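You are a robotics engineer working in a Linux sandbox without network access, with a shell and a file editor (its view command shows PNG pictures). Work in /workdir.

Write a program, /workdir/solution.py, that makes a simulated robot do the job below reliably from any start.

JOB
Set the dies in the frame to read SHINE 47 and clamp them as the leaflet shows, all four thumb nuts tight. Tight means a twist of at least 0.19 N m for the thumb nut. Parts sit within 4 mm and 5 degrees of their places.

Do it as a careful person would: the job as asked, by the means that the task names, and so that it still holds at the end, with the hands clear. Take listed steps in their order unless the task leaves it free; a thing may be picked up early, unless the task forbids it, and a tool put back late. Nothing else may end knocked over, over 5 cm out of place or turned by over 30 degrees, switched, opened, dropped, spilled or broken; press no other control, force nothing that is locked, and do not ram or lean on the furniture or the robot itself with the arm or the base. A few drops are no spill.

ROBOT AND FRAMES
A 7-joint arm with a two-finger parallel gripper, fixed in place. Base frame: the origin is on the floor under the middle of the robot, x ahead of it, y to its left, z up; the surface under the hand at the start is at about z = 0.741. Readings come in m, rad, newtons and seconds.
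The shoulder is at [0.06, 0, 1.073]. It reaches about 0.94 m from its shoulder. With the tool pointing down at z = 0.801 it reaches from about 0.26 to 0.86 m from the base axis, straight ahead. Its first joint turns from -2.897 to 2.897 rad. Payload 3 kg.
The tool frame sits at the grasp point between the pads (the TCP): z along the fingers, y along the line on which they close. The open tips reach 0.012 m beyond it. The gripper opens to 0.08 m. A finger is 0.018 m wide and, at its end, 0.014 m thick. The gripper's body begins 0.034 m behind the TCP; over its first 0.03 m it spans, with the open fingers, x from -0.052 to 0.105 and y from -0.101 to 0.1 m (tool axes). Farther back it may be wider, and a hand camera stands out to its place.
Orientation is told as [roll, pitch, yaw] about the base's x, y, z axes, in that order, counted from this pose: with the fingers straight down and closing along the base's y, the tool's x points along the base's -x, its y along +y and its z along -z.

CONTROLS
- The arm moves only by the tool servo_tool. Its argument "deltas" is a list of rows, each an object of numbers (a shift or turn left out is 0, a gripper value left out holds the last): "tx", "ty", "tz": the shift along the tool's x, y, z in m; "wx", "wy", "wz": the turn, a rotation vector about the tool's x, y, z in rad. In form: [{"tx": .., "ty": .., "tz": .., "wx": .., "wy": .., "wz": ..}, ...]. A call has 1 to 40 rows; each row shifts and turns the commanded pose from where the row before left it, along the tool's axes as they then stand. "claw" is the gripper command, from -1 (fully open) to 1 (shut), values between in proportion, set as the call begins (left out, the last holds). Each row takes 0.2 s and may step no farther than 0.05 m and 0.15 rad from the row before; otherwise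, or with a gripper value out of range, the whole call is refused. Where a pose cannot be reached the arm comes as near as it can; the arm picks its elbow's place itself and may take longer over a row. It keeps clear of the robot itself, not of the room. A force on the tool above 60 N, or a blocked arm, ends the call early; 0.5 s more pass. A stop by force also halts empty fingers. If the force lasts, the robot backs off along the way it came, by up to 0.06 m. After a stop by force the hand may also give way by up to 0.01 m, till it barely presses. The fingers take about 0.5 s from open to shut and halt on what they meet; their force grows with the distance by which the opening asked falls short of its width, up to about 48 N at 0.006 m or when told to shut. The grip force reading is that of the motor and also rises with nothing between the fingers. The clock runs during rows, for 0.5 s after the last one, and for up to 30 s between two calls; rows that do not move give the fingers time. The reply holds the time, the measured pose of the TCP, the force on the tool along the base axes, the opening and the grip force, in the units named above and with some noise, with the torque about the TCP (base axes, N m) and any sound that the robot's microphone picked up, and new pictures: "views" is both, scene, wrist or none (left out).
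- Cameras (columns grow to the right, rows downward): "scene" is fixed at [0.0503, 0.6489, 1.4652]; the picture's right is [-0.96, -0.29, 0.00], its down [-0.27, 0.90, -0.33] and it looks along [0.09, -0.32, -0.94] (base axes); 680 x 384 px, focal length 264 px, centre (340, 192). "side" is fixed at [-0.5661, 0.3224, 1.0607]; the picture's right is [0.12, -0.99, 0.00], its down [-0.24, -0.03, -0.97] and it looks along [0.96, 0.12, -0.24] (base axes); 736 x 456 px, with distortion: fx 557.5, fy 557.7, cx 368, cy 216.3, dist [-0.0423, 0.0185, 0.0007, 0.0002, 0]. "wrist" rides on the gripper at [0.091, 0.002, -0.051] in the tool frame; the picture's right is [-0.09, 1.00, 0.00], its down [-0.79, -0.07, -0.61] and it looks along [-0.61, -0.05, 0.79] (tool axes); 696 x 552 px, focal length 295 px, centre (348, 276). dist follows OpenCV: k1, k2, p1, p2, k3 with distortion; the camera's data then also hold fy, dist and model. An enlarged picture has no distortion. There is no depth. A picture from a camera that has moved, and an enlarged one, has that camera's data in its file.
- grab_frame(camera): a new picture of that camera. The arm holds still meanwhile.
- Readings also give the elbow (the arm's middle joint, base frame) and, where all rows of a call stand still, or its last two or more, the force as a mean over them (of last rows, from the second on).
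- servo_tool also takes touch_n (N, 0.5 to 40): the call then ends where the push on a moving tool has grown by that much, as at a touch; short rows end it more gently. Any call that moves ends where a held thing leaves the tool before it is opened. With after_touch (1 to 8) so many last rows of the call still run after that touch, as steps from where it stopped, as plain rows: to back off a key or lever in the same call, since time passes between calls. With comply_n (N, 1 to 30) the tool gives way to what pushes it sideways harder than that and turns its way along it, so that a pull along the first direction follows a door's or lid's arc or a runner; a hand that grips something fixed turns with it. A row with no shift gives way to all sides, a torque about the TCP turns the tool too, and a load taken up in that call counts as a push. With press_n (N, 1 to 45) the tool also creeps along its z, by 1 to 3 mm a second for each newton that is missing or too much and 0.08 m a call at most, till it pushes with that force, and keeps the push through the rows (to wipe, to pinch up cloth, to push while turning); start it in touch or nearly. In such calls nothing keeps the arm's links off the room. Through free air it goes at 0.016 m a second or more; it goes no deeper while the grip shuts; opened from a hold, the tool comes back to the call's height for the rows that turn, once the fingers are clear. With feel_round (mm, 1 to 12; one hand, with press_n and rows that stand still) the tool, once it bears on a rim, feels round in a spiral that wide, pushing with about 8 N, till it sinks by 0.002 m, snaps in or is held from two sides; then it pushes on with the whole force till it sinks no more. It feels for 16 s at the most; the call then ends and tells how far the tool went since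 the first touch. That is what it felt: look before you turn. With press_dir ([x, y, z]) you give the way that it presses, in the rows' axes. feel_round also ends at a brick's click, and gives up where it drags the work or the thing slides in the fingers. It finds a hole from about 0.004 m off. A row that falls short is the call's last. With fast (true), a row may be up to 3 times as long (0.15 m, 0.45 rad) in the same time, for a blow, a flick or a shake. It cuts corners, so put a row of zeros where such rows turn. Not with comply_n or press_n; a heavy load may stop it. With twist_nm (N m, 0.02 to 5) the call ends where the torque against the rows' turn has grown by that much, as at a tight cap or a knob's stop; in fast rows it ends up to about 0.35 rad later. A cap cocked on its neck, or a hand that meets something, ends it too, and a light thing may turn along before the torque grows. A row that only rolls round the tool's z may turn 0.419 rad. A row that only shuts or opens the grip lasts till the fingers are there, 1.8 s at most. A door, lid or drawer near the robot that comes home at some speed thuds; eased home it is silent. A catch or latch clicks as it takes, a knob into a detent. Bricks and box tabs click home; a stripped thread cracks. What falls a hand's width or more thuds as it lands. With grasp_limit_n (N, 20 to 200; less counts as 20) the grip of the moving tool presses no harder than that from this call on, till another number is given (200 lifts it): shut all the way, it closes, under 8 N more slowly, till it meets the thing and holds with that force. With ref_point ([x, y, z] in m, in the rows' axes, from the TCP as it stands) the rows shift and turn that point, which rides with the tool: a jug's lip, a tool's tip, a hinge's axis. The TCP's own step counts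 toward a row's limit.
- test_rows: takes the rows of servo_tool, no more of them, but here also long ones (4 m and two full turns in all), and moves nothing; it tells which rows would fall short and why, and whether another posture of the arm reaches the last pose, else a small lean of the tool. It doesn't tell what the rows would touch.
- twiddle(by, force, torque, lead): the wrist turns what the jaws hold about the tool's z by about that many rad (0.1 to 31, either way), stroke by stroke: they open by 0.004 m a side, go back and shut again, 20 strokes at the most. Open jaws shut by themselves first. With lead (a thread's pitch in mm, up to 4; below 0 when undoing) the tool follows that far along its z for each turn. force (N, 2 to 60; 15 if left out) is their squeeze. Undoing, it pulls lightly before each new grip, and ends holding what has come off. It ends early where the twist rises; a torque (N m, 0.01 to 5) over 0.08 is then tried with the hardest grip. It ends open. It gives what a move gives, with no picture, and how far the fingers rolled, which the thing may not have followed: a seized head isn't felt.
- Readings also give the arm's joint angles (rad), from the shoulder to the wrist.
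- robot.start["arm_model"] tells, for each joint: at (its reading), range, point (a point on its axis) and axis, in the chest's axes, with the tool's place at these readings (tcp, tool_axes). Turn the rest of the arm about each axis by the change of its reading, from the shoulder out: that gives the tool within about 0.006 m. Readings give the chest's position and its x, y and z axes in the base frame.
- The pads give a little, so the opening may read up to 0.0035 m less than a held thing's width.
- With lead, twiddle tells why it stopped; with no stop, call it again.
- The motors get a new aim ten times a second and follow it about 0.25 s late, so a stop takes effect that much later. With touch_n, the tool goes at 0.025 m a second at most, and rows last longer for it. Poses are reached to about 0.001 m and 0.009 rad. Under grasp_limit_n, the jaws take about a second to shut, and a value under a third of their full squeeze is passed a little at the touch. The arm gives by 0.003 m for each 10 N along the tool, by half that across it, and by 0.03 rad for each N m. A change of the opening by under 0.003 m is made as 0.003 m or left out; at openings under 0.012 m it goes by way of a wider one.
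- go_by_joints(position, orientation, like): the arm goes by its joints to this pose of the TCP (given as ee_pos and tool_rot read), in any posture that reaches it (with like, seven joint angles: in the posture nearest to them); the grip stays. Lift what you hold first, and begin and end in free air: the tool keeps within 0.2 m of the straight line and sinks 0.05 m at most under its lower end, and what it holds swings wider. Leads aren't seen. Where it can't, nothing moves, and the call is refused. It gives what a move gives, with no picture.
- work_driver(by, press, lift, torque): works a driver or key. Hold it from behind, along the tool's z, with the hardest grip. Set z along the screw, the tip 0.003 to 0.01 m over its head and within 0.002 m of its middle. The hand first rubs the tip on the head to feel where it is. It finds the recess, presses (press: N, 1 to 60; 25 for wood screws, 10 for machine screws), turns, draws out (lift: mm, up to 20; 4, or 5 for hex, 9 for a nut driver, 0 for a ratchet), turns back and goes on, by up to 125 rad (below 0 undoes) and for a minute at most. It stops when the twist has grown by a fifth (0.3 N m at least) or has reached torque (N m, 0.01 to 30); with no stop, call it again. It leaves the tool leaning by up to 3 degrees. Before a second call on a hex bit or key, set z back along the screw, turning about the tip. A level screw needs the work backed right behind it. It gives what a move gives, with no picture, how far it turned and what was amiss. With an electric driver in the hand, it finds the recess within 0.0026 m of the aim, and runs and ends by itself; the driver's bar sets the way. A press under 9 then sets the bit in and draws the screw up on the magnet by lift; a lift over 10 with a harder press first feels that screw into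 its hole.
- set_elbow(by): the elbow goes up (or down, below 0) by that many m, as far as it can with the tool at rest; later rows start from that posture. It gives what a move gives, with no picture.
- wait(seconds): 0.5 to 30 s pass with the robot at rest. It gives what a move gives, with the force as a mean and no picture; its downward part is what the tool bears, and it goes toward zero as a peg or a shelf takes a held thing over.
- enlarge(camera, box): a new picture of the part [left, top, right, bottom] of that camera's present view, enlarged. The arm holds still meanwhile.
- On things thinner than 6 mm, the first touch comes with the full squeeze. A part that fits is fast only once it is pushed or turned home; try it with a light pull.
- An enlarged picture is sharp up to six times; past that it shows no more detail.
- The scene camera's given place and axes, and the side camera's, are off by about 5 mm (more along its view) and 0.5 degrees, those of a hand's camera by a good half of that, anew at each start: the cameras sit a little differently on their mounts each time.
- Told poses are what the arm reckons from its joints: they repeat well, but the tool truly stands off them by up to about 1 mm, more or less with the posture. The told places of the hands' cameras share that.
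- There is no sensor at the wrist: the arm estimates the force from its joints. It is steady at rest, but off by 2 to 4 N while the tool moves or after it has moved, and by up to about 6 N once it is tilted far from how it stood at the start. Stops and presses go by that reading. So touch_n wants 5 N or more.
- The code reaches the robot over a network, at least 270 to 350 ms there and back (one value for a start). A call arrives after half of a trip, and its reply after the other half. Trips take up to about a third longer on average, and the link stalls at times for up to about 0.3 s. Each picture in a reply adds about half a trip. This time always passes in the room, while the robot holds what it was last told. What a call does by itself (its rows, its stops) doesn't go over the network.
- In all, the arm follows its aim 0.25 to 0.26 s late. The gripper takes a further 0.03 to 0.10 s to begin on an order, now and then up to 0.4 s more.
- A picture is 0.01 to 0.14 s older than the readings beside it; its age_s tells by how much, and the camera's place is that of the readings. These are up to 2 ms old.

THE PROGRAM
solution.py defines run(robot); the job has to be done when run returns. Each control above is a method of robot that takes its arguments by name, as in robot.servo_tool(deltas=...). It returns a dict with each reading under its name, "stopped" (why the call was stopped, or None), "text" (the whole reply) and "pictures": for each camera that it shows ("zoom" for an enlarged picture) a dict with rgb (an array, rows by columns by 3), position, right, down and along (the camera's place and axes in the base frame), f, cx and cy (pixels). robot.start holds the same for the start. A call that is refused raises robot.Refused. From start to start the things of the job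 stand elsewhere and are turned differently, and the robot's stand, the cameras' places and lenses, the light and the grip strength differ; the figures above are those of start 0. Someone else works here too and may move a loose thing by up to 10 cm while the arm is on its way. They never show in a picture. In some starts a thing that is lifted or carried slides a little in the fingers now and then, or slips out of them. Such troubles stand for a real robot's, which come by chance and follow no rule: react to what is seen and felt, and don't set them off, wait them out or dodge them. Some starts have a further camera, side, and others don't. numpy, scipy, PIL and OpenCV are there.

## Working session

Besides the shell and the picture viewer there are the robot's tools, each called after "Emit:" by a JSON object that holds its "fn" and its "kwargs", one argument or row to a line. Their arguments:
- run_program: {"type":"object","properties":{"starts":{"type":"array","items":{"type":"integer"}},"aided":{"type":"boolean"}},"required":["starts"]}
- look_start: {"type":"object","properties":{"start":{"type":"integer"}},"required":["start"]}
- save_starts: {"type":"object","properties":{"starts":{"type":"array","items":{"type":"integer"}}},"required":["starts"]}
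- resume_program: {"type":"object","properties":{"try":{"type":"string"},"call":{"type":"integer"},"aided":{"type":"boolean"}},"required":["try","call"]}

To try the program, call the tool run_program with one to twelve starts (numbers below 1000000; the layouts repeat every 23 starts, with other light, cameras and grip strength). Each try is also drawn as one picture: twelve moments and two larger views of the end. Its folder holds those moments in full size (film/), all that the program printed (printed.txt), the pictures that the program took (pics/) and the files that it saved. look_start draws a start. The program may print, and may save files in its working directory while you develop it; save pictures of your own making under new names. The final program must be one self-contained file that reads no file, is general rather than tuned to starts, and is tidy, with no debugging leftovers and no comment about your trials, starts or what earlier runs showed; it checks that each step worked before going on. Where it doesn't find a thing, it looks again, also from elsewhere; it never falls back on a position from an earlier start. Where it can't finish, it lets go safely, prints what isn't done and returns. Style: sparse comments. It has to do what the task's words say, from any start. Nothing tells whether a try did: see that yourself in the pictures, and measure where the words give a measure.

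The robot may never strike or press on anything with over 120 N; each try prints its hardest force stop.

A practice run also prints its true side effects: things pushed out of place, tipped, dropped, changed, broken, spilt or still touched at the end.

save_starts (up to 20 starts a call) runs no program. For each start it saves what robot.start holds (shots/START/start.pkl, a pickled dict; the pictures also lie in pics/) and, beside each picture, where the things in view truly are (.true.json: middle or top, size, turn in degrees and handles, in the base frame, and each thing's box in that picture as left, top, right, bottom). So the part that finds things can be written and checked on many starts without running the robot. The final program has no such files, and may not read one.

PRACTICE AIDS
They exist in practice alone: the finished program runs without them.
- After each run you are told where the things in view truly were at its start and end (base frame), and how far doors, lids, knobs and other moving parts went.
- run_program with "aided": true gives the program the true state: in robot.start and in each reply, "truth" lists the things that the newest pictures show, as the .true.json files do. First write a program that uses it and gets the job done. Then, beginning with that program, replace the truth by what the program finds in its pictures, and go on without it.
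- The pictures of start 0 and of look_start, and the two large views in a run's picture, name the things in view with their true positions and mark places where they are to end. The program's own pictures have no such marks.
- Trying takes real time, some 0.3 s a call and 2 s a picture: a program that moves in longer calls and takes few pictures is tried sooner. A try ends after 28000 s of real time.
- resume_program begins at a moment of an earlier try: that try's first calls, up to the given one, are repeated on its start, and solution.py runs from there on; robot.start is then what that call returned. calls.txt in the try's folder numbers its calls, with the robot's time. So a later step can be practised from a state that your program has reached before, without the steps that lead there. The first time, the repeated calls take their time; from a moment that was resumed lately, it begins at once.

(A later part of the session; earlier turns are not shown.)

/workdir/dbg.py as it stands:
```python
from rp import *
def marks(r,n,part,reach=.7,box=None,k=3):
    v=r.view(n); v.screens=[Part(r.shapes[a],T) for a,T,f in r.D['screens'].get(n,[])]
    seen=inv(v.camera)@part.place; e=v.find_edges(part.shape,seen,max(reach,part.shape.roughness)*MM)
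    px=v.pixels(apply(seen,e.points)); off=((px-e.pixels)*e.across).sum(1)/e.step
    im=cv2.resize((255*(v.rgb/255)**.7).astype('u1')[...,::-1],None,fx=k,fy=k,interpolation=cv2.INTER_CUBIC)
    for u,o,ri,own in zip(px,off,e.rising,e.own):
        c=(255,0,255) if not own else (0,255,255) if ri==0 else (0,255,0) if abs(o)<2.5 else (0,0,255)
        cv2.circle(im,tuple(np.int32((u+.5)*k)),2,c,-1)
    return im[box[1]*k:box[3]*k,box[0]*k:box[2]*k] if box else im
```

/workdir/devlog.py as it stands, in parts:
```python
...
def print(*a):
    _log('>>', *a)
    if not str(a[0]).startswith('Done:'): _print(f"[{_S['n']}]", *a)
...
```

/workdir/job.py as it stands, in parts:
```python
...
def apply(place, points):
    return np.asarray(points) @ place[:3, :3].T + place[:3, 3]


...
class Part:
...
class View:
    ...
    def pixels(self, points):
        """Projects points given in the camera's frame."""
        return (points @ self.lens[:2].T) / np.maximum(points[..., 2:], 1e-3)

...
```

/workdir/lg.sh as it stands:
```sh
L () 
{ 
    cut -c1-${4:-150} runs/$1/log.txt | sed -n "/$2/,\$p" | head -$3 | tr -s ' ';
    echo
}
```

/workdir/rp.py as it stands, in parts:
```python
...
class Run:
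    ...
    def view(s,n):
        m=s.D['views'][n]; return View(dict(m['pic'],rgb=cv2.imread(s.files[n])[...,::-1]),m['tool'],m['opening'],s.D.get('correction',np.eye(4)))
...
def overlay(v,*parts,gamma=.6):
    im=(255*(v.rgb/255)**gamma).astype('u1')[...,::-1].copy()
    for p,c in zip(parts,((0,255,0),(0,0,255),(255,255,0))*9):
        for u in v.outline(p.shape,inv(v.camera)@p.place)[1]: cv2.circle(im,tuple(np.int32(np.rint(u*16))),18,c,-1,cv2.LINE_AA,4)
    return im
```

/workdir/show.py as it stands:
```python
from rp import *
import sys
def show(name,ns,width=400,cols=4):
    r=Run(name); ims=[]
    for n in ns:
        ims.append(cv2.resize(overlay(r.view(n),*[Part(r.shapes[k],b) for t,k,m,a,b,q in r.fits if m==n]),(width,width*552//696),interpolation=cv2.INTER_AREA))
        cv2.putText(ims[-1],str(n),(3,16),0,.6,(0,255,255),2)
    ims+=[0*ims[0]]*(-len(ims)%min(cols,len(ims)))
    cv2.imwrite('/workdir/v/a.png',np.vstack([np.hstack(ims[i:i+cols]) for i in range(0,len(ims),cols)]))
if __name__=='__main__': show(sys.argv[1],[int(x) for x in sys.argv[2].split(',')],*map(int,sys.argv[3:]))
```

Emit:
{"fn": "run_program", "kwargs": {
  "starts": [12,13,16,17],
  "aided": true
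}}

```text
start 12: the program ran to its end; ended at 2014 s after 910 calls; force stops 0; side effects: none; picture: runs/028_start12/film.png
truly, at the start (base frame, m): letter s die middle [0.575, 0.414, 0.748], turned 8.0 degrees; letter h die middle [0.057, 0.485, 0.748], turned 98.0 degrees; letter i die middle [0.098, 0.355, 0.748], turned -70.0 degrees; letter n die middle [0.654, 0.415, 0.748], turned 100.0 degrees; letter e die middle [0.69, 0.576, 0.748], turned 67.0 degrees; die spacer middle [0.621, 0.34, 0.748], turned 86.0 degrees; figure four die middle [0.1, 0.635, 0.748], turned 62.0 degrees; figure seven die middle [-0.095, 0.63, 0.748], turned -26.0 degrees; clamp bar middle [0.393, 0.315, 0.742], turned 5.0 degrees; clamp bar middle [0.37, 0.397, 0.742], turned 14.0 degrees; thumb nut middle [0.208, 0.678, 0.746], turned 23.0 degrees; thumb nut middle [0.454, 0.637, 0.746], turned -7.0 degrees; thumb nut middle [0.131, 0.471, 0.746], turned 65.0 degrees; thumb nut middle [0.544, 0.633, 0.746], turned 170.0 degrees; figure one die middle [0.754, 0.482, 0.748], turned -7.0 degrees
truly, at the end (base frame, m): letter s die middle [0.238, 0.5, 0.756], turned -176.0 degrees; letter h die middle [0.273, 0.502, 0.756], turned -176.0 degrees; letter i die middle [0.308, 0.506, 0.756], turned 4.0 degrees; letter n die middle [0.343, 0.508, 0.756], turned -176.0 degrees; letter e die middle [0.381, 0.511, 0.756], turned 4.0 degrees; die spacer middle [0.409, 0.513, 0.756], turned -176.0 degrees; figure four die middle [0.436, 0.514, 0.756], turned 4.0 degrees; figure seven die middle [0.471, 0.517, 0.756], turned 4.0 degrees; clamp bar middle [0.352, 0.553, 0.759], turned -176.0 degrees; clamp bar middle [0.474, 0.419, 0.742], turned -168.0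 degrees; thumb nut middle [0.208, 0.678, 0.746], turned 23.0 degrees; thumb nut middle [0.454, 0.637, 0.746], turned -7.0 degrees; thumb nut middle [0.131, 0.471, 0.746], turned 65.0 degrees; thumb nut middle [0.544, 0.633, 0.746], turned 170.0 degrees; leaflet middle [0.364, 0.838, 0.875], turned 2.0 degrees; figure one die middle [0.754, 0.482, 0.748], turned -7.0 degrees
[153] 4: injected slip; trying again
[220] spacer: injected slip; trying again
[272] bar: injected slip; trying again
[384] bar: the bar is not to be found; trying again
[432] bar: the bar is not to be found; trying again
[481] bar: the bar is not to be found; trying again
[527] bar: the bar is not to be found; trying again
[576] bar: the bar is not to be found; trying again
[622] bar: the bar is not to be found; trying again
[671] bar: the bar is not to be found; trying again
[717] bar: the bar is not to be found; trying again
[766] bar: the bar is not to be found; trying again
[812] bar: the bar is not to be found; trying again
[861] bar: the bar is not to be found; trying again
[907] bar: the bar is not to be found; trying again
[907] Stopped: no success with the bar. Not done: laying the front bar, fitting the back left nut, fitting the back right nut, fitting the front right nut, fitting the front left nut, tightening the nuts

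start 13: the program ran to its end; ended at 1648 s after 537 calls; force stops 0; side effects: none; picture: runs/028_start13/film.png
truly, at the start (base frame, m): letter s die middle [0.583, 0.49, 0.75], turned 98.0 degrees; letter h die middle [0.153, 0.648, 0.75], turned 54.0 degrees; letter i die middle [0.693, 0.477, 0.75], turned 82.0 degrees; letter n die middle [0.564, 0.323, 0.75], turned -132.0 degrees; letter e die middle [0.445, 0.627, 0.75], turned -57.0 degrees; die spacer middle [0.049, 0.354, 0.75], turned -26.0 degrees; figure four die middle [0.091, 0.556, 0.75], turned -128.0 degrees; figure seven die middle [0.001, 0.615, 0.75], turned 169.0 degrees; clamp bar middle [0.259, 0.327, 0.744], turned 177.0 degrees; clamp bar middle [0.336, 0.397, 0.744], turned -2.0 degrees; thumb nut middle [0.376, 0.58, 0.748], turned 159.0 degrees; thumb nut middle [0.549, 0.599, 0.748], turned 178.0 degrees; thumb nut middle [0.558, 0.536, 0.748], turned 159.0 degrees; thumb nut middle [0.581, 0.395, 0.748], turned 30.0 degrees; letter f die middle [-0.005, 0.392, 0.75], turned -11.0 degrees
truly, at the end (base frame, m): letter s die middle [0.224, 0.492, 0.758], turned 177.0 degrees; letter h die middle [0.26, 0.491, 0.758], turned 177.0 degrees; letter i die middle [0.297, 0.489, 0.758], turned 177.0 degrees; letter n die middle [0.333, 0.486, 0.758], turned -3.0 degrees; letter e die middle [0.37, 0.484, 0.758], turned -3.0 degrees; die spacer middle [0.4, 0.483, 0.758], turned -3.0 degrees; figure four die middle [0.429, 0.481, 0.758], turned -4.0 degrees; figure seven die middle [0.467, 0.479, 0.758], turned -3.0 degrees; clamp bar middle [0.348, 0.532, 0.761], turned 177.0 degrees; clamp bar middle [0.343, 0.44, 0.761], turned -3.0 degrees; thumb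 nut middle [0.503, 0.522, 0.776], turned 172.0 degrees; thumb nut middle [0.193, 0.541, 0.776], turned -133.0 degrees; thumb nut middle [0.498, 0.43, 0.776], turned -151.0 degrees; thumb nut middle [0.187, 0.449, 0.776], turned -47.0 degrees; leaflet middle [0.396, 0.815, 0.861], turned -5.0 degrees
[58] S: injected slip; trying again
[161] 4: injected slip; trying again
[195] 7: injected slip; trying again
[236] spacer: the spacer is not where it was expected; trying again
[299] bar: injected slip; trying again
[356] nut: injected slip; trying again
[468] nut: injected slip; trying again

start 16: the program ran to its end; ended at 1712 s after 530 calls; force stops 0; side effects: none; picture: runs/028_start16/film.png
truly, at the start (base frame, m): letter s die middle [0.689, 0.273, 0.757], turned -89.0 degrees; letter h die middle [0.794, 0.399, 0.757], turned -169.0 degrees; letter i die middle [0.519, 0.259, 0.757], turned -143.0 degrees; letter n die middle [0.365, 0.698, 0.757], turned -74.0 degrees; letter e die middle [0.683, 0.407, 0.757], turned -52.0 degrees; die spacer middle [0.099, 0.585, 0.757], turned 41.0 degrees; figure four die middle [0.249, 0.666, 0.757], turned -126.0 degrees; figure seven die middle [0.152, 0.703, 0.757], turned 138.0 degrees; clamp bar middle [0.353, 0.319, 0.752], turned -32.0 degrees; clamp bar middle [0.344, 0.454, 0.752], turned -37.0 degrees; thumb nut middle [0.543, 0.623, 0.755], turned -54.0 degrees; thumb nut middle [0.415, 0.651, 0.755], turned -134.0 degrees; thumb nut middle [0.209, 0.426, 0.755], turned -111.0 degrees; thumb nut middle [0.663, 0.471, 0.755], turned 1.0 degrees; figure one die middle [0.624, 0.148, 0.757], turned -40.0 degrees
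truly, at the end (base frame, m): letter s die middle [0.323, 0.589, 0.765], turned -44.0 degrees; letter h die middle [0.345, 0.566, 0.765], turned -44.0 degrees; letter i die middle [0.369, 0.544, 0.765], turned -44.0 degrees; letter n die middle [0.392, 0.521, 0.765], turned -44.0 degrees; letter e die middle [0.416, 0.498, 0.765], turned -44.0 degrees; die spacer middle [0.435, 0.479, 0.765], turned -44.0 degrees; figure four die middle [0.454, 0.461, 0.765], turned -44.0 degrees; figure seven die middle [0.477, 0.438, 0.765], turned -44.0 degrees; clamp bar middle [0.428, 0.543, 0.767], turned -44.0 degrees; clamp bar middle [0.371, 0.484, 0.767], turned -44.0 degrees; thumb nut middle [0.47, 0.388, 0.78], turned -170.0 degrees; thumb nut middle [0.527, 0.447, 0.78], turned 132.0 degrees; thumb nut middle [0.33, 0.639, 0.78], turned 67.0 degrees; thumb nut middle [0.272, 0.581, 0.78], turned -141.0 degrees; leaflet middle [0.675, 0.681, 0.877], turned -40.0 degrees
[99] I: injected slip; trying again
[148] E: injected slip; trying again
[180] 4: injected slip; trying again
[246] spacer: injected slip; trying again
[352] nut: injected slip; trying again
[430] nut: the nut is not where it was expected; trying again
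[437] nut: the nut is not where it was expected; trying again
[444] nut: the nut is not where it was expected; trying again
[451] nut: the nut is not where it was expected; trying again

start 17: the program ran to its end; ended at 1250 s after 498 calls; force stops 0; side effects: none; picture: runs/028_start17/film.png
truly, at the start (base frame, m): letter s die middle [0.679, 0.408, 0.747], turned 144.0 degrees; letter h die middle [0.056, 0.609, 0.747], turned -31.0 degrees; letter i die middle [0.252, 0.671, 0.747], turned 42.0 degrees; letter n die middle [0.137, 0.804, 0.747], turned -117.0 degrees; letter e die middle [0.001, 0.5, 0.747], turned -10.0 degrees; die spacer middle [0.49, 0.372, 0.747], turned 36.0 degrees; figure four die middle [0.468, 0.264, 0.747], turned 123.0 degrees; figure seven die middle [0.38, 0.187, 0.747], turned 54.0 degrees; clamp bar middle [0.197, 0.356, 0.741], turned -45.0 degrees; clamp bar middle [0.262, 0.39, 0.741], turned -39.0 degrees; thumb nut middle [0.111, 0.751, 0.745], turned -101.0 degrees; thumb nut middle [0.084, 0.71, 0.745], turned -137.0 degrees; thumb nut middle [0.32, 0.549, 0.745], turned 117.0 degrees; thumb nut middle [0.392, 0.552, 0.745], turned -84.0 degrees; figure one die middle [0.541, 0.143, 0.747], turned 10.0 degrees
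truly, at the end (base frame, m): letter s die middle [0.172, 0.559, 0.756], turned -39.0 degrees; letter h die middle [0.2, 0.536, 0.756], turned -39.0 degrees; letter i die middle [0.229, 0.513, 0.756], turned 141.0 degrees; letter n die middle [0.257, 0.49, 0.756], turned -39.0 degrees; letter e die middle [0.286, 0.467, 0.756], turned -39.0 degrees; die spacer middle [0.31, 0.448, 0.756], turned -39.0 degrees; figure four die middle [0.334, 0.428, 0.756], turned -39.0 degrees; figure seven die middle [0.362, 0.405, 0.756], turned -39.0 degrees; clamp bar middle [0.297, 0.518, 0.759], turned -39.0 degrees; clamp bar middle [0.238, 0.446, 0.759], turned -39.0 degrees; thumb nut middle [0.174, 0.616, 0.773], turned -109.0 degrees; thumb nut middle [0.042, 0.708, 0.748], turned 104.0 degrees; thumb nut middle [0.419, 0.42, 0.773], turned 132.0 degrees; thumb nut middle [0.494, 0.087, 0.75], turned 116.0 degrees; leaflet middle [0.537, 0.655, 0.87], turned -38.0 degrees; letter f die middle [-0.074, 0.692, 0.747], turned -38.0 degrees
[103] N: the N does not show in the fingers as it should; trying again
[137] E: injected slip; trying again
[215] spacer: injected slip; trying again
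[293] bar: injected slip; trying again
[338] nut: injected slip; trying again
[371] nut: the nut lies otherwise than it seemed; trying again
[411] nut: injected slip; trying again
[432] nut: the nut is not where it was expected; trying again
[439] nut: the nut is not where it was expected; trying again
[446] nut: the nut is not where it was expected; trying again
[453] nut: the nut is not where it was expected; trying again
[460] nut: the nut is not where it was expected; trying again
[467] nut: the nut is not where it was expected; trying again
[474] nut: the nut is not where it was expected; trying again
[481] nut: the nut is not where it was expected; trying again
[488] nut: the nut is not where it was expected; trying again
[495] nut: the nut is not where it was expected; trying again
[495] Stopped: no success with the nut. Not done: fitting the front right nut, fitting the front left nut, tightening the nuts
```

```bash
cd /workdir && . ./lg.sh; L 028_start12 'INJECT drop bar' 40 150 | grep -v "joints\|seized" | head -30; L 028_start17 '^.411' 22 140 | grep -v joints;  L 028_start16 '^.42[0-9]' 7 140 | grep -v joints; grep -c go_by runs/028*/log.txt
```

```text
[269 489s] INJECT drop bar [ 4.8 -58.3 49.4] yaw 68.8 tilt 0.2
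[272 494s] >> bar: injected slip; trying again
[276 501s] scan + - bar[ 4.8 -58.3 69.7]t0q1.00
[278 504s] scan + bar[ -5.8 -154.8 -0.2]t0q0.89 - 
[280 508s] scan + bar[ -0.5 -145.8 29.9]t4q0.75 - bar[ -5.8 -154.8 -0.2]t0q0.89
[282 511s] scan + bar[ -5.4 -155.7 -0. ]t0q0.90 - bar[ -0.5 -145.8 29.9]t4q0.75
[284 514s] scan + bar[ -0.3 -145.9 30.2]t4q0.76 - bar[ -5.4 -155.7 -0. ]t0q0.90
[286 517s] scan + bar[ -5.2 -155.6 -0. ]t0q0.91 - bar[ -0.3 -145.9 30.2]t4q0.76
[288 520s] scan + bar[ -0.1 -145.5 30. ]t4q0.76 - bar[ -5.2 -155.6 -0. ]t0q0.91
[290 523s] scan + bar[ -5.4 -155.4 -0. ]t0q0.91 - bar[ -0.1 -145.5 30. ]t4q0.76
[292 526s] scan + bar[ -0.2 -144.9 30.1]t3q0.75 - bar[ -5.4 -155.4 -0. ]t0q0.91
[294 529s] scan + bar[ -5.3 -155.6 -0. ]t0q0.91 - bar[ -0.2 -144.9 30.1]t3q0.75
[296 532s] scan + bar[ -0.6 -146.3 29.8]t4q0.76 - bar[ -5.3 -155.6 -0. ]t0q0.91
[298 535s] scan + bar[ -5. -155.4 -0. ]t0q0.91 - bar[ -0.6 -146.3 29.8]t4q0.76
[300 538s] scan + bar[ -0.4 -146.4 29.8]t4q0.77 - bar[ -5. -155.4 -0. ]t0q0.91
[302 541s] scan + bar[ -5.1 -155.6 -0. ]t0q0.91 - bar[ -0.4 -146.4 29.8]t4q0.77
[304 544s] scan + bar[ -0.3 -145.8 30.1]t4q0.75 - bar[ -5.1 -155.6 -0. ]t0q0.91
[306 547s] scan + bar[ -5.2 -155.6 -0. ]t0q0.91 - bar[ -0.3 -145.8 30.1]t4q0.75
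[308 550s] scan + bar[ -0.4 -145.3 30. ]t4q0.75 - bar[ -5.2 -155.6 -0. ]t0q0.91
[310 553s] scan + bar[ -5.1 -155.4 -0. ]t0q0.91 - bar[ -0.4 -145.3 30. ]t4q0.75
[312 557s] scan + bar[ -0.4 -145.7 30. ]t4q0.76 - bar[ -5.1 -155.4 -0. ]t0q0.91
[314 560s] scan + bar[ -5.3 -155.6 -0. ]t0q0.91 - bar[ -0.4 -145.7 30. ]t4q0.76
[316 563s] scan + bar[ -0.3 -145.9 30. ]t4q0.76 - bar[ -5.3 -155.6 -0. ]t0q0.91
[318 566s] scan + bar[ -5.2 -155.4 -0. ]t0q0.91 - bar[ -0.3 -145.9 30. ]t4q0.76
[320 569s] scan + - bar[ -5.2 -155.4 -0. ]t0q0.91
[322 572s] scan + bar[ -5.7 -154.9 -0.2]t0q0.87 - 
[323 572s] measure bar [ 24.7 -196. -0. ] yaw 0.7 tilt 0.0 d [0.4 0.2 0.6] q 0.98 | 0.98>0.98 [-0.5 0. -0. ][ 0.9 -0.3 -0. ]
[323 572s] grasp bar cost 0.3 final True r 0.458 [ 0. 0. 15.6] yaw -0.0 tilt 0.0
[325 577s] measure bar [ 24.6 -195.9 -0.3] yaw 0.7 tilt 0.0 d [-0.1 0.1 -0.3] q 0.91 | 0.91>0.92 [ 0.1 0. -0.2][ 0.1 -0.1 -0. ]
[331 591s] hold bar moved 0.0 | 0.97>1.00 [-0. 0. 0.9][ 0. -0.5 -0. ]
[411 1050s] >> nut: injected slip; trying again
[415 1056s] scan + - nut[137.7 -16.3 103.4]t30q1.00
[418 1061s] measure nut [-315. 22.6 18.4] yaw 40.1 tilt 180.0 d [ 0.1 -0.1 -0.1] q 0.91
[418 1061s] grasp nut cost 65.3 final False r 0.697 [ 2.2 -1.3 0.9] yaw 150.0 tilt 130.0
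[420 1068s] measure nut [-315. 22.7 18.4] yaw 40.2 tilt 180.0 d [0. 0. 0.] q 0.98
[423 1074s] seized nut w 26.5/28.1
[427 1083s] set down [-312.3 31. 18. ] yaw 63.3 tilt 102.5
[429 1088s] scan + nut[-313.5 41.6 5.6]t49q0.87 - nut[-312.3 31. 18. ]t102q1.00
[430 1088s] measure nut [-313.3 41.5 5.6] yaw 60.4 tilt 49.0 d [-0. -0.2 0.1] q 0.80
[430 1088s] measure nut [-313.3 41.5 5.6] yaw 60.4 tilt 49.0 d [-0. -0.2 0.1] q 0.79
[430 1088s] grasp nut cost 14.7 final False r 0.708 [ 2.1 -0. 20.7] yaw 180.0 tilt 15.0
[432 1096s] measure nut [-312.8 39.9 5.6] yaw 57.5 tilt 49.0 d [-0.7 -1.3 0.8] q 0.52
[432 1096s] measure nut [-311.2 45. 14.1] yaw 62.8 tilt 90.0 d [ 9.1 -0.1 2.5] q 0.51
[432 1096s] >> nut: the nut is not where it was expected; trying again
[437 1105s] measure nut [-313. 41.2 5.6] yaw 59.6 tilt 49.0 d [-0. -0.4 0. ] q 0.80
[437 1105s] grasp nut cost 14.7 final False r 0.707 [ 2.1 -0. 20.7] yaw 180.0 tilt 15.0
[439 1112s] measure nut [-312.9 39.8 5.6] yaw 57.1 tilt 49.0 d [-0.8 -0.8 0.9] q 0.51
[439 1112s] measure nut [-314.5 40.4 5.6] yaw 63.5 tilt 49.0 d [-1. 0.9 1. ] q 0.45
[439 1112s] >> nut: the nut is not where it was expected; trying again
[444 1121s] measure nut [-313.1 41. 5.6] yaw 58.6 tilt 49.0 d [-0.1 -0. 0.2] q 0.78

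[427 1283s] scan + nut[173.4 61.5 12.5]t90q0.74 - nut[185. 61.2 12.2]t90q0.74
[428 1283s] measure nut [173.7 62. 12.4] yaw 161.0 tilt 90.0 d [-0.1 -0.6 0.1] q 0.75 | 0.75>0.85 [-4.8 -0.4 -1. ][-0.1 -2.8 -0.1]
[428 1283s] measure nut [173.7 62. 12.4] yaw 161.0 tilt 90.0 d [-0.1 -0.6 0.1] q 0.75 | 0.75>0.86 [-4.1 -0.3 -0.9][-0.1 -2.8 -0.1]
[428 1283s] grasp nut cost 15.7 final False r 0.668 [ 6.9 0. 15.4] yaw -0.0 tilt 60.0
[430 1290s] measure nut [173.9 63.2 12.2] yaw 158.2 tilt 90.0 d [-0.2 -1.1 -0.2] q 0.59 | 0.59>0.59 [-0.7 0.3 -2.7][ 2.9 -3.2 0.1]
[430 1290s] measure nut [174. 63.6 12.2] yaw 156.7 tilt 90.0 d [-0.2 -1.5 -0.2] q 0.58 | 0.58>0.55 [-0.6 0.5 -2.8][ 4.2 -3.9 -0.2]

runs/028_start12/log.txt:12
runs/028_start13/log.txt:1
runs/028_start16/log.txt:0
runs/028_start17/log.txt:3
```

```bash
cd /workdir && timeout 200 python3 - <<'E'
from dbg import *
o=[]
def crop(r,n,k=2,h=75):
    t,kk,m,a,c,q=[f for f in r.fits if f[2]==n][0]; p=Part(r.shapes[kk],c); v=r.view(n)
    u=v.pixels(apply(inv(v.camera),p.points)); c=np.int32(u.mean(0)); h=int(np.ptp(u,axis=0).max()*.75)
    return cv2.resize(marks(r,n,p,box=(max(c[0]-h,0),max(c[1]-h,0),c[0]+h,c[1]+h),k=2),(270,270),interpolation=cv2.INTER_AREA)
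r=Run('028_start17'); o+=[crop(r,430),crop(r,432)]; print([(t['centre'],t['tilt']) for t in r.D['views'][432]['truth'] if 'nut' in t['name']], apply(r.frame,[-.3133,.0415,.0056]))
r=Run('028_start16'); o+=[crop(r,428),crop(r,430)]; print([(t['centre'],t['tilt']) for t in r.D['views'][430]['truth'] if 'nut' in t['name']])
r=Run('028_start12'); o2=[cv2.resize(overlay(r.view(n)),(360,285),interpolation=cv2.INTER_AREA) for n in (276,280,282)]
cv2.imwrite('v/a.png',np.vstack([np.hstack(o),np.hstack(o2)]))
E
grep joints runs/028_start17/log.txt | cut -c1-110 | tr -s ' ' | head -14
```

```text
[([0.174, 0.616, 0.773], 0), ([0.042, 0.708, 0.748], 55), ([0.419, 0.42, 0.773], 0), ([0.494, 0.087, 0.75], 90)] [0.  0.7 0.7]
[([0.47, 0.388, 0.78], 0), ([0.527, 0.447, 0.78], 0), ([0.33, 0.639, 0.78], 0), ([0.572, 0.43, 0.759], 90)]
[11 16s] joints servo_tool [ 0.8 0. 0.7 1.9 -0. 1.5 0. ] [0.0945, 0.5088, 1.1215]
[15 25s] joints servo_tool [ 0.6 0.4 0.3 2.4 -0.3 0.4 1.8] [0.344, 0.4176, 0.8111]
[17 27s] joints servo_tool [0.1 0.3 0.7 2.4 0.4 0.6 1.2] [0.3435, 0.4177, 0.8763]
[19 30s] joints servo_tool [ 0.4 0.3 0.5 2.4 -0.3 0.4 1.1] [0.3539, 0.3836, 0.8264]
[23 36s] joints servo_tool [ 0.3 0.1 0.9 2.3 -0.1 0.8 0.4] [0.2646, 0.4799, 0.957]
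[41 58s] joints servo_tool [-0.7 0.5 1.5 2.3 -0.6 0.9 -1.3] [0.4211, 0.3549, 0.9563]
[43 71s] joints servo_tool [-1.3 0.4 2.2 2.1 -0.3 1.3 0.2] [0.4168, 0.3504, 1.1554]
[44 76s] joints go_by_joints [ 0.7 -0.2 0. 2.1 0. 1.3 -0. ] [0.417, 0.3501, 1.1553]
[102 187s] joints servo_tool [ 0.5 0.5 0.6 2.3 -0.4 0.4 -1. ] [0.2627, 0.4848, 0.8024]
[104 192s] joints servo_tool [ 0.8 0.3 0.4 2.9 -0.5 -0. -0.8] [0.1122, 0.3349, 0.7771]
[107 198s] joints servo_tool [ 0.4 0.2 0.8 2.9 -0.4 0.1 -0.8] [0.1125, 0.3348, 0.8012]
[108 201s] joints servo_tool [-0.6 0.1 2. 2.5 -0.1 1.1 0.1] [0.0976, 0.385, 0.9364]
[112 210s] joints go_by_joints [ 1.4 -0.2 0.1 2.1 0. 1.3 -0. ] [0.1095, 0.4976, 1.1562]
[175 328s] joints servo_tool [ 1.3 0.1 -0.8 2.4 0.1 1.1 0. ] [0.4091, 0.2276, 0.9356]
```

View /workdir/v/a.png

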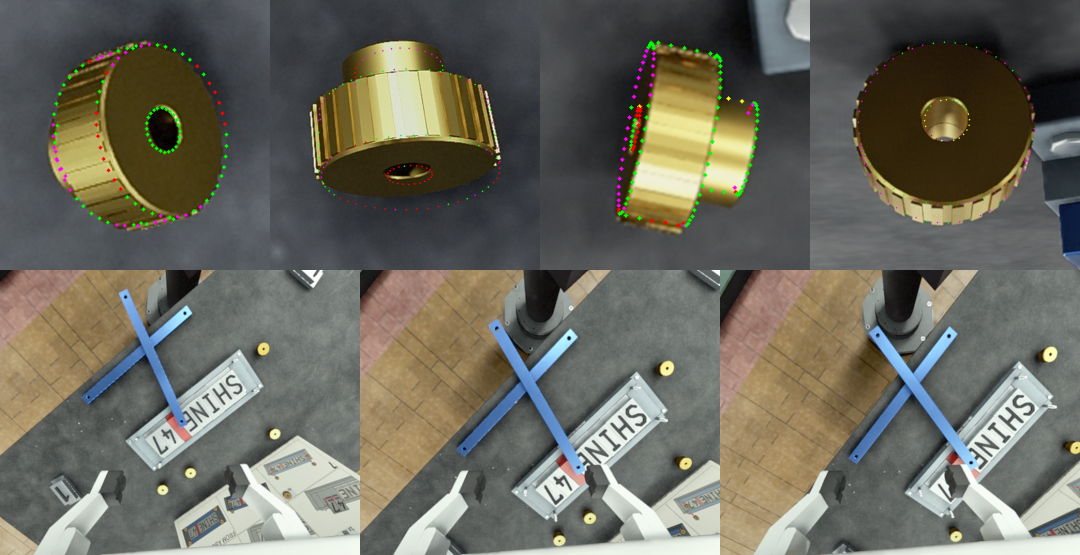

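```bash
cd /workdir && grep -h "left the tool" runs/*/log.txt | grep -o "row [0-9]*" | sort | uniq -c | tr '\n' ' '; echo; grep -B4 "does not show" runs/028_start17/log.txt | cut -c1-150 | tr -s ' '; grep -B2 -A2 "spacer is not" runs/028_start13/log.txt | cut -c1-150 | tr -s ' '; grep -h " hold " runs/02[458]*/log.txt | awk '{split($8,a,">"); k=length($4)==1?"die":$4; print k,a[1],a[2],$6}' | sort -k2 -n | head -8 | tr '\n' ';'; python3 show.py 028_start17 103 696
```

```text
      2 row 10       1 row 12       1 row 14       2 row 4       5 row 5       1 row 6       1 row 7       1 row 8 
[96 170s] grasp N cost 3.1 final True r 0.808 [-1.6 0. 24.9] yaw -0.0 tilt 7.4
[98 176s] measure N [-303.1 170.4 0.2] yaw 102.1 tilt 0.0 d [ 0.5 -0.2 0.1] q 0.83
[101 183s] seized N w 66.7/66.9
[102 187s] joints servo_tool [ 0.5 0.5 0.6 2.3 -0.4 0.4 -1. ] [0.2627, 0.4848, 0.8024]
[103 187s] >> N: the N does not show in the fingers as it should; trying again
[236 412s] measure spacer [-288.6 -148.6 0. ] yaw 157.7 tilt 0.0 d [ 0. 0. -0.1] q 0.00
[236 412s] measure spacer [-288.6 -148.6 0. ] yaw 157.7 tilt 0.0 d [ 0. 0. -0.1] q 0.00
[236 412s] >> spacer: the spacer is not where it was expected; trying again
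[240 419s] scan + spacer[-228.9 -73.2 -0.4]t0q0.97 - spacer[-288.6 -148.6 0.1]t0q0.87
[243 422s] measure spacer [-229.2 -73.8 0.1] yaw 157.7 tilt 0.0 d [-0. 0.7 0.5] q 0.98
die 0.53 0.72 0.0;die 0.54 0.73 0.2;die 0.59 0.66 0.0;die 0.59 0.68 0.0;die 0.61 0.61 0.0;die 0.61 0.71 0.0;die 0.63 0.67 0.0;bar 0.64 0.84 4.1;
```

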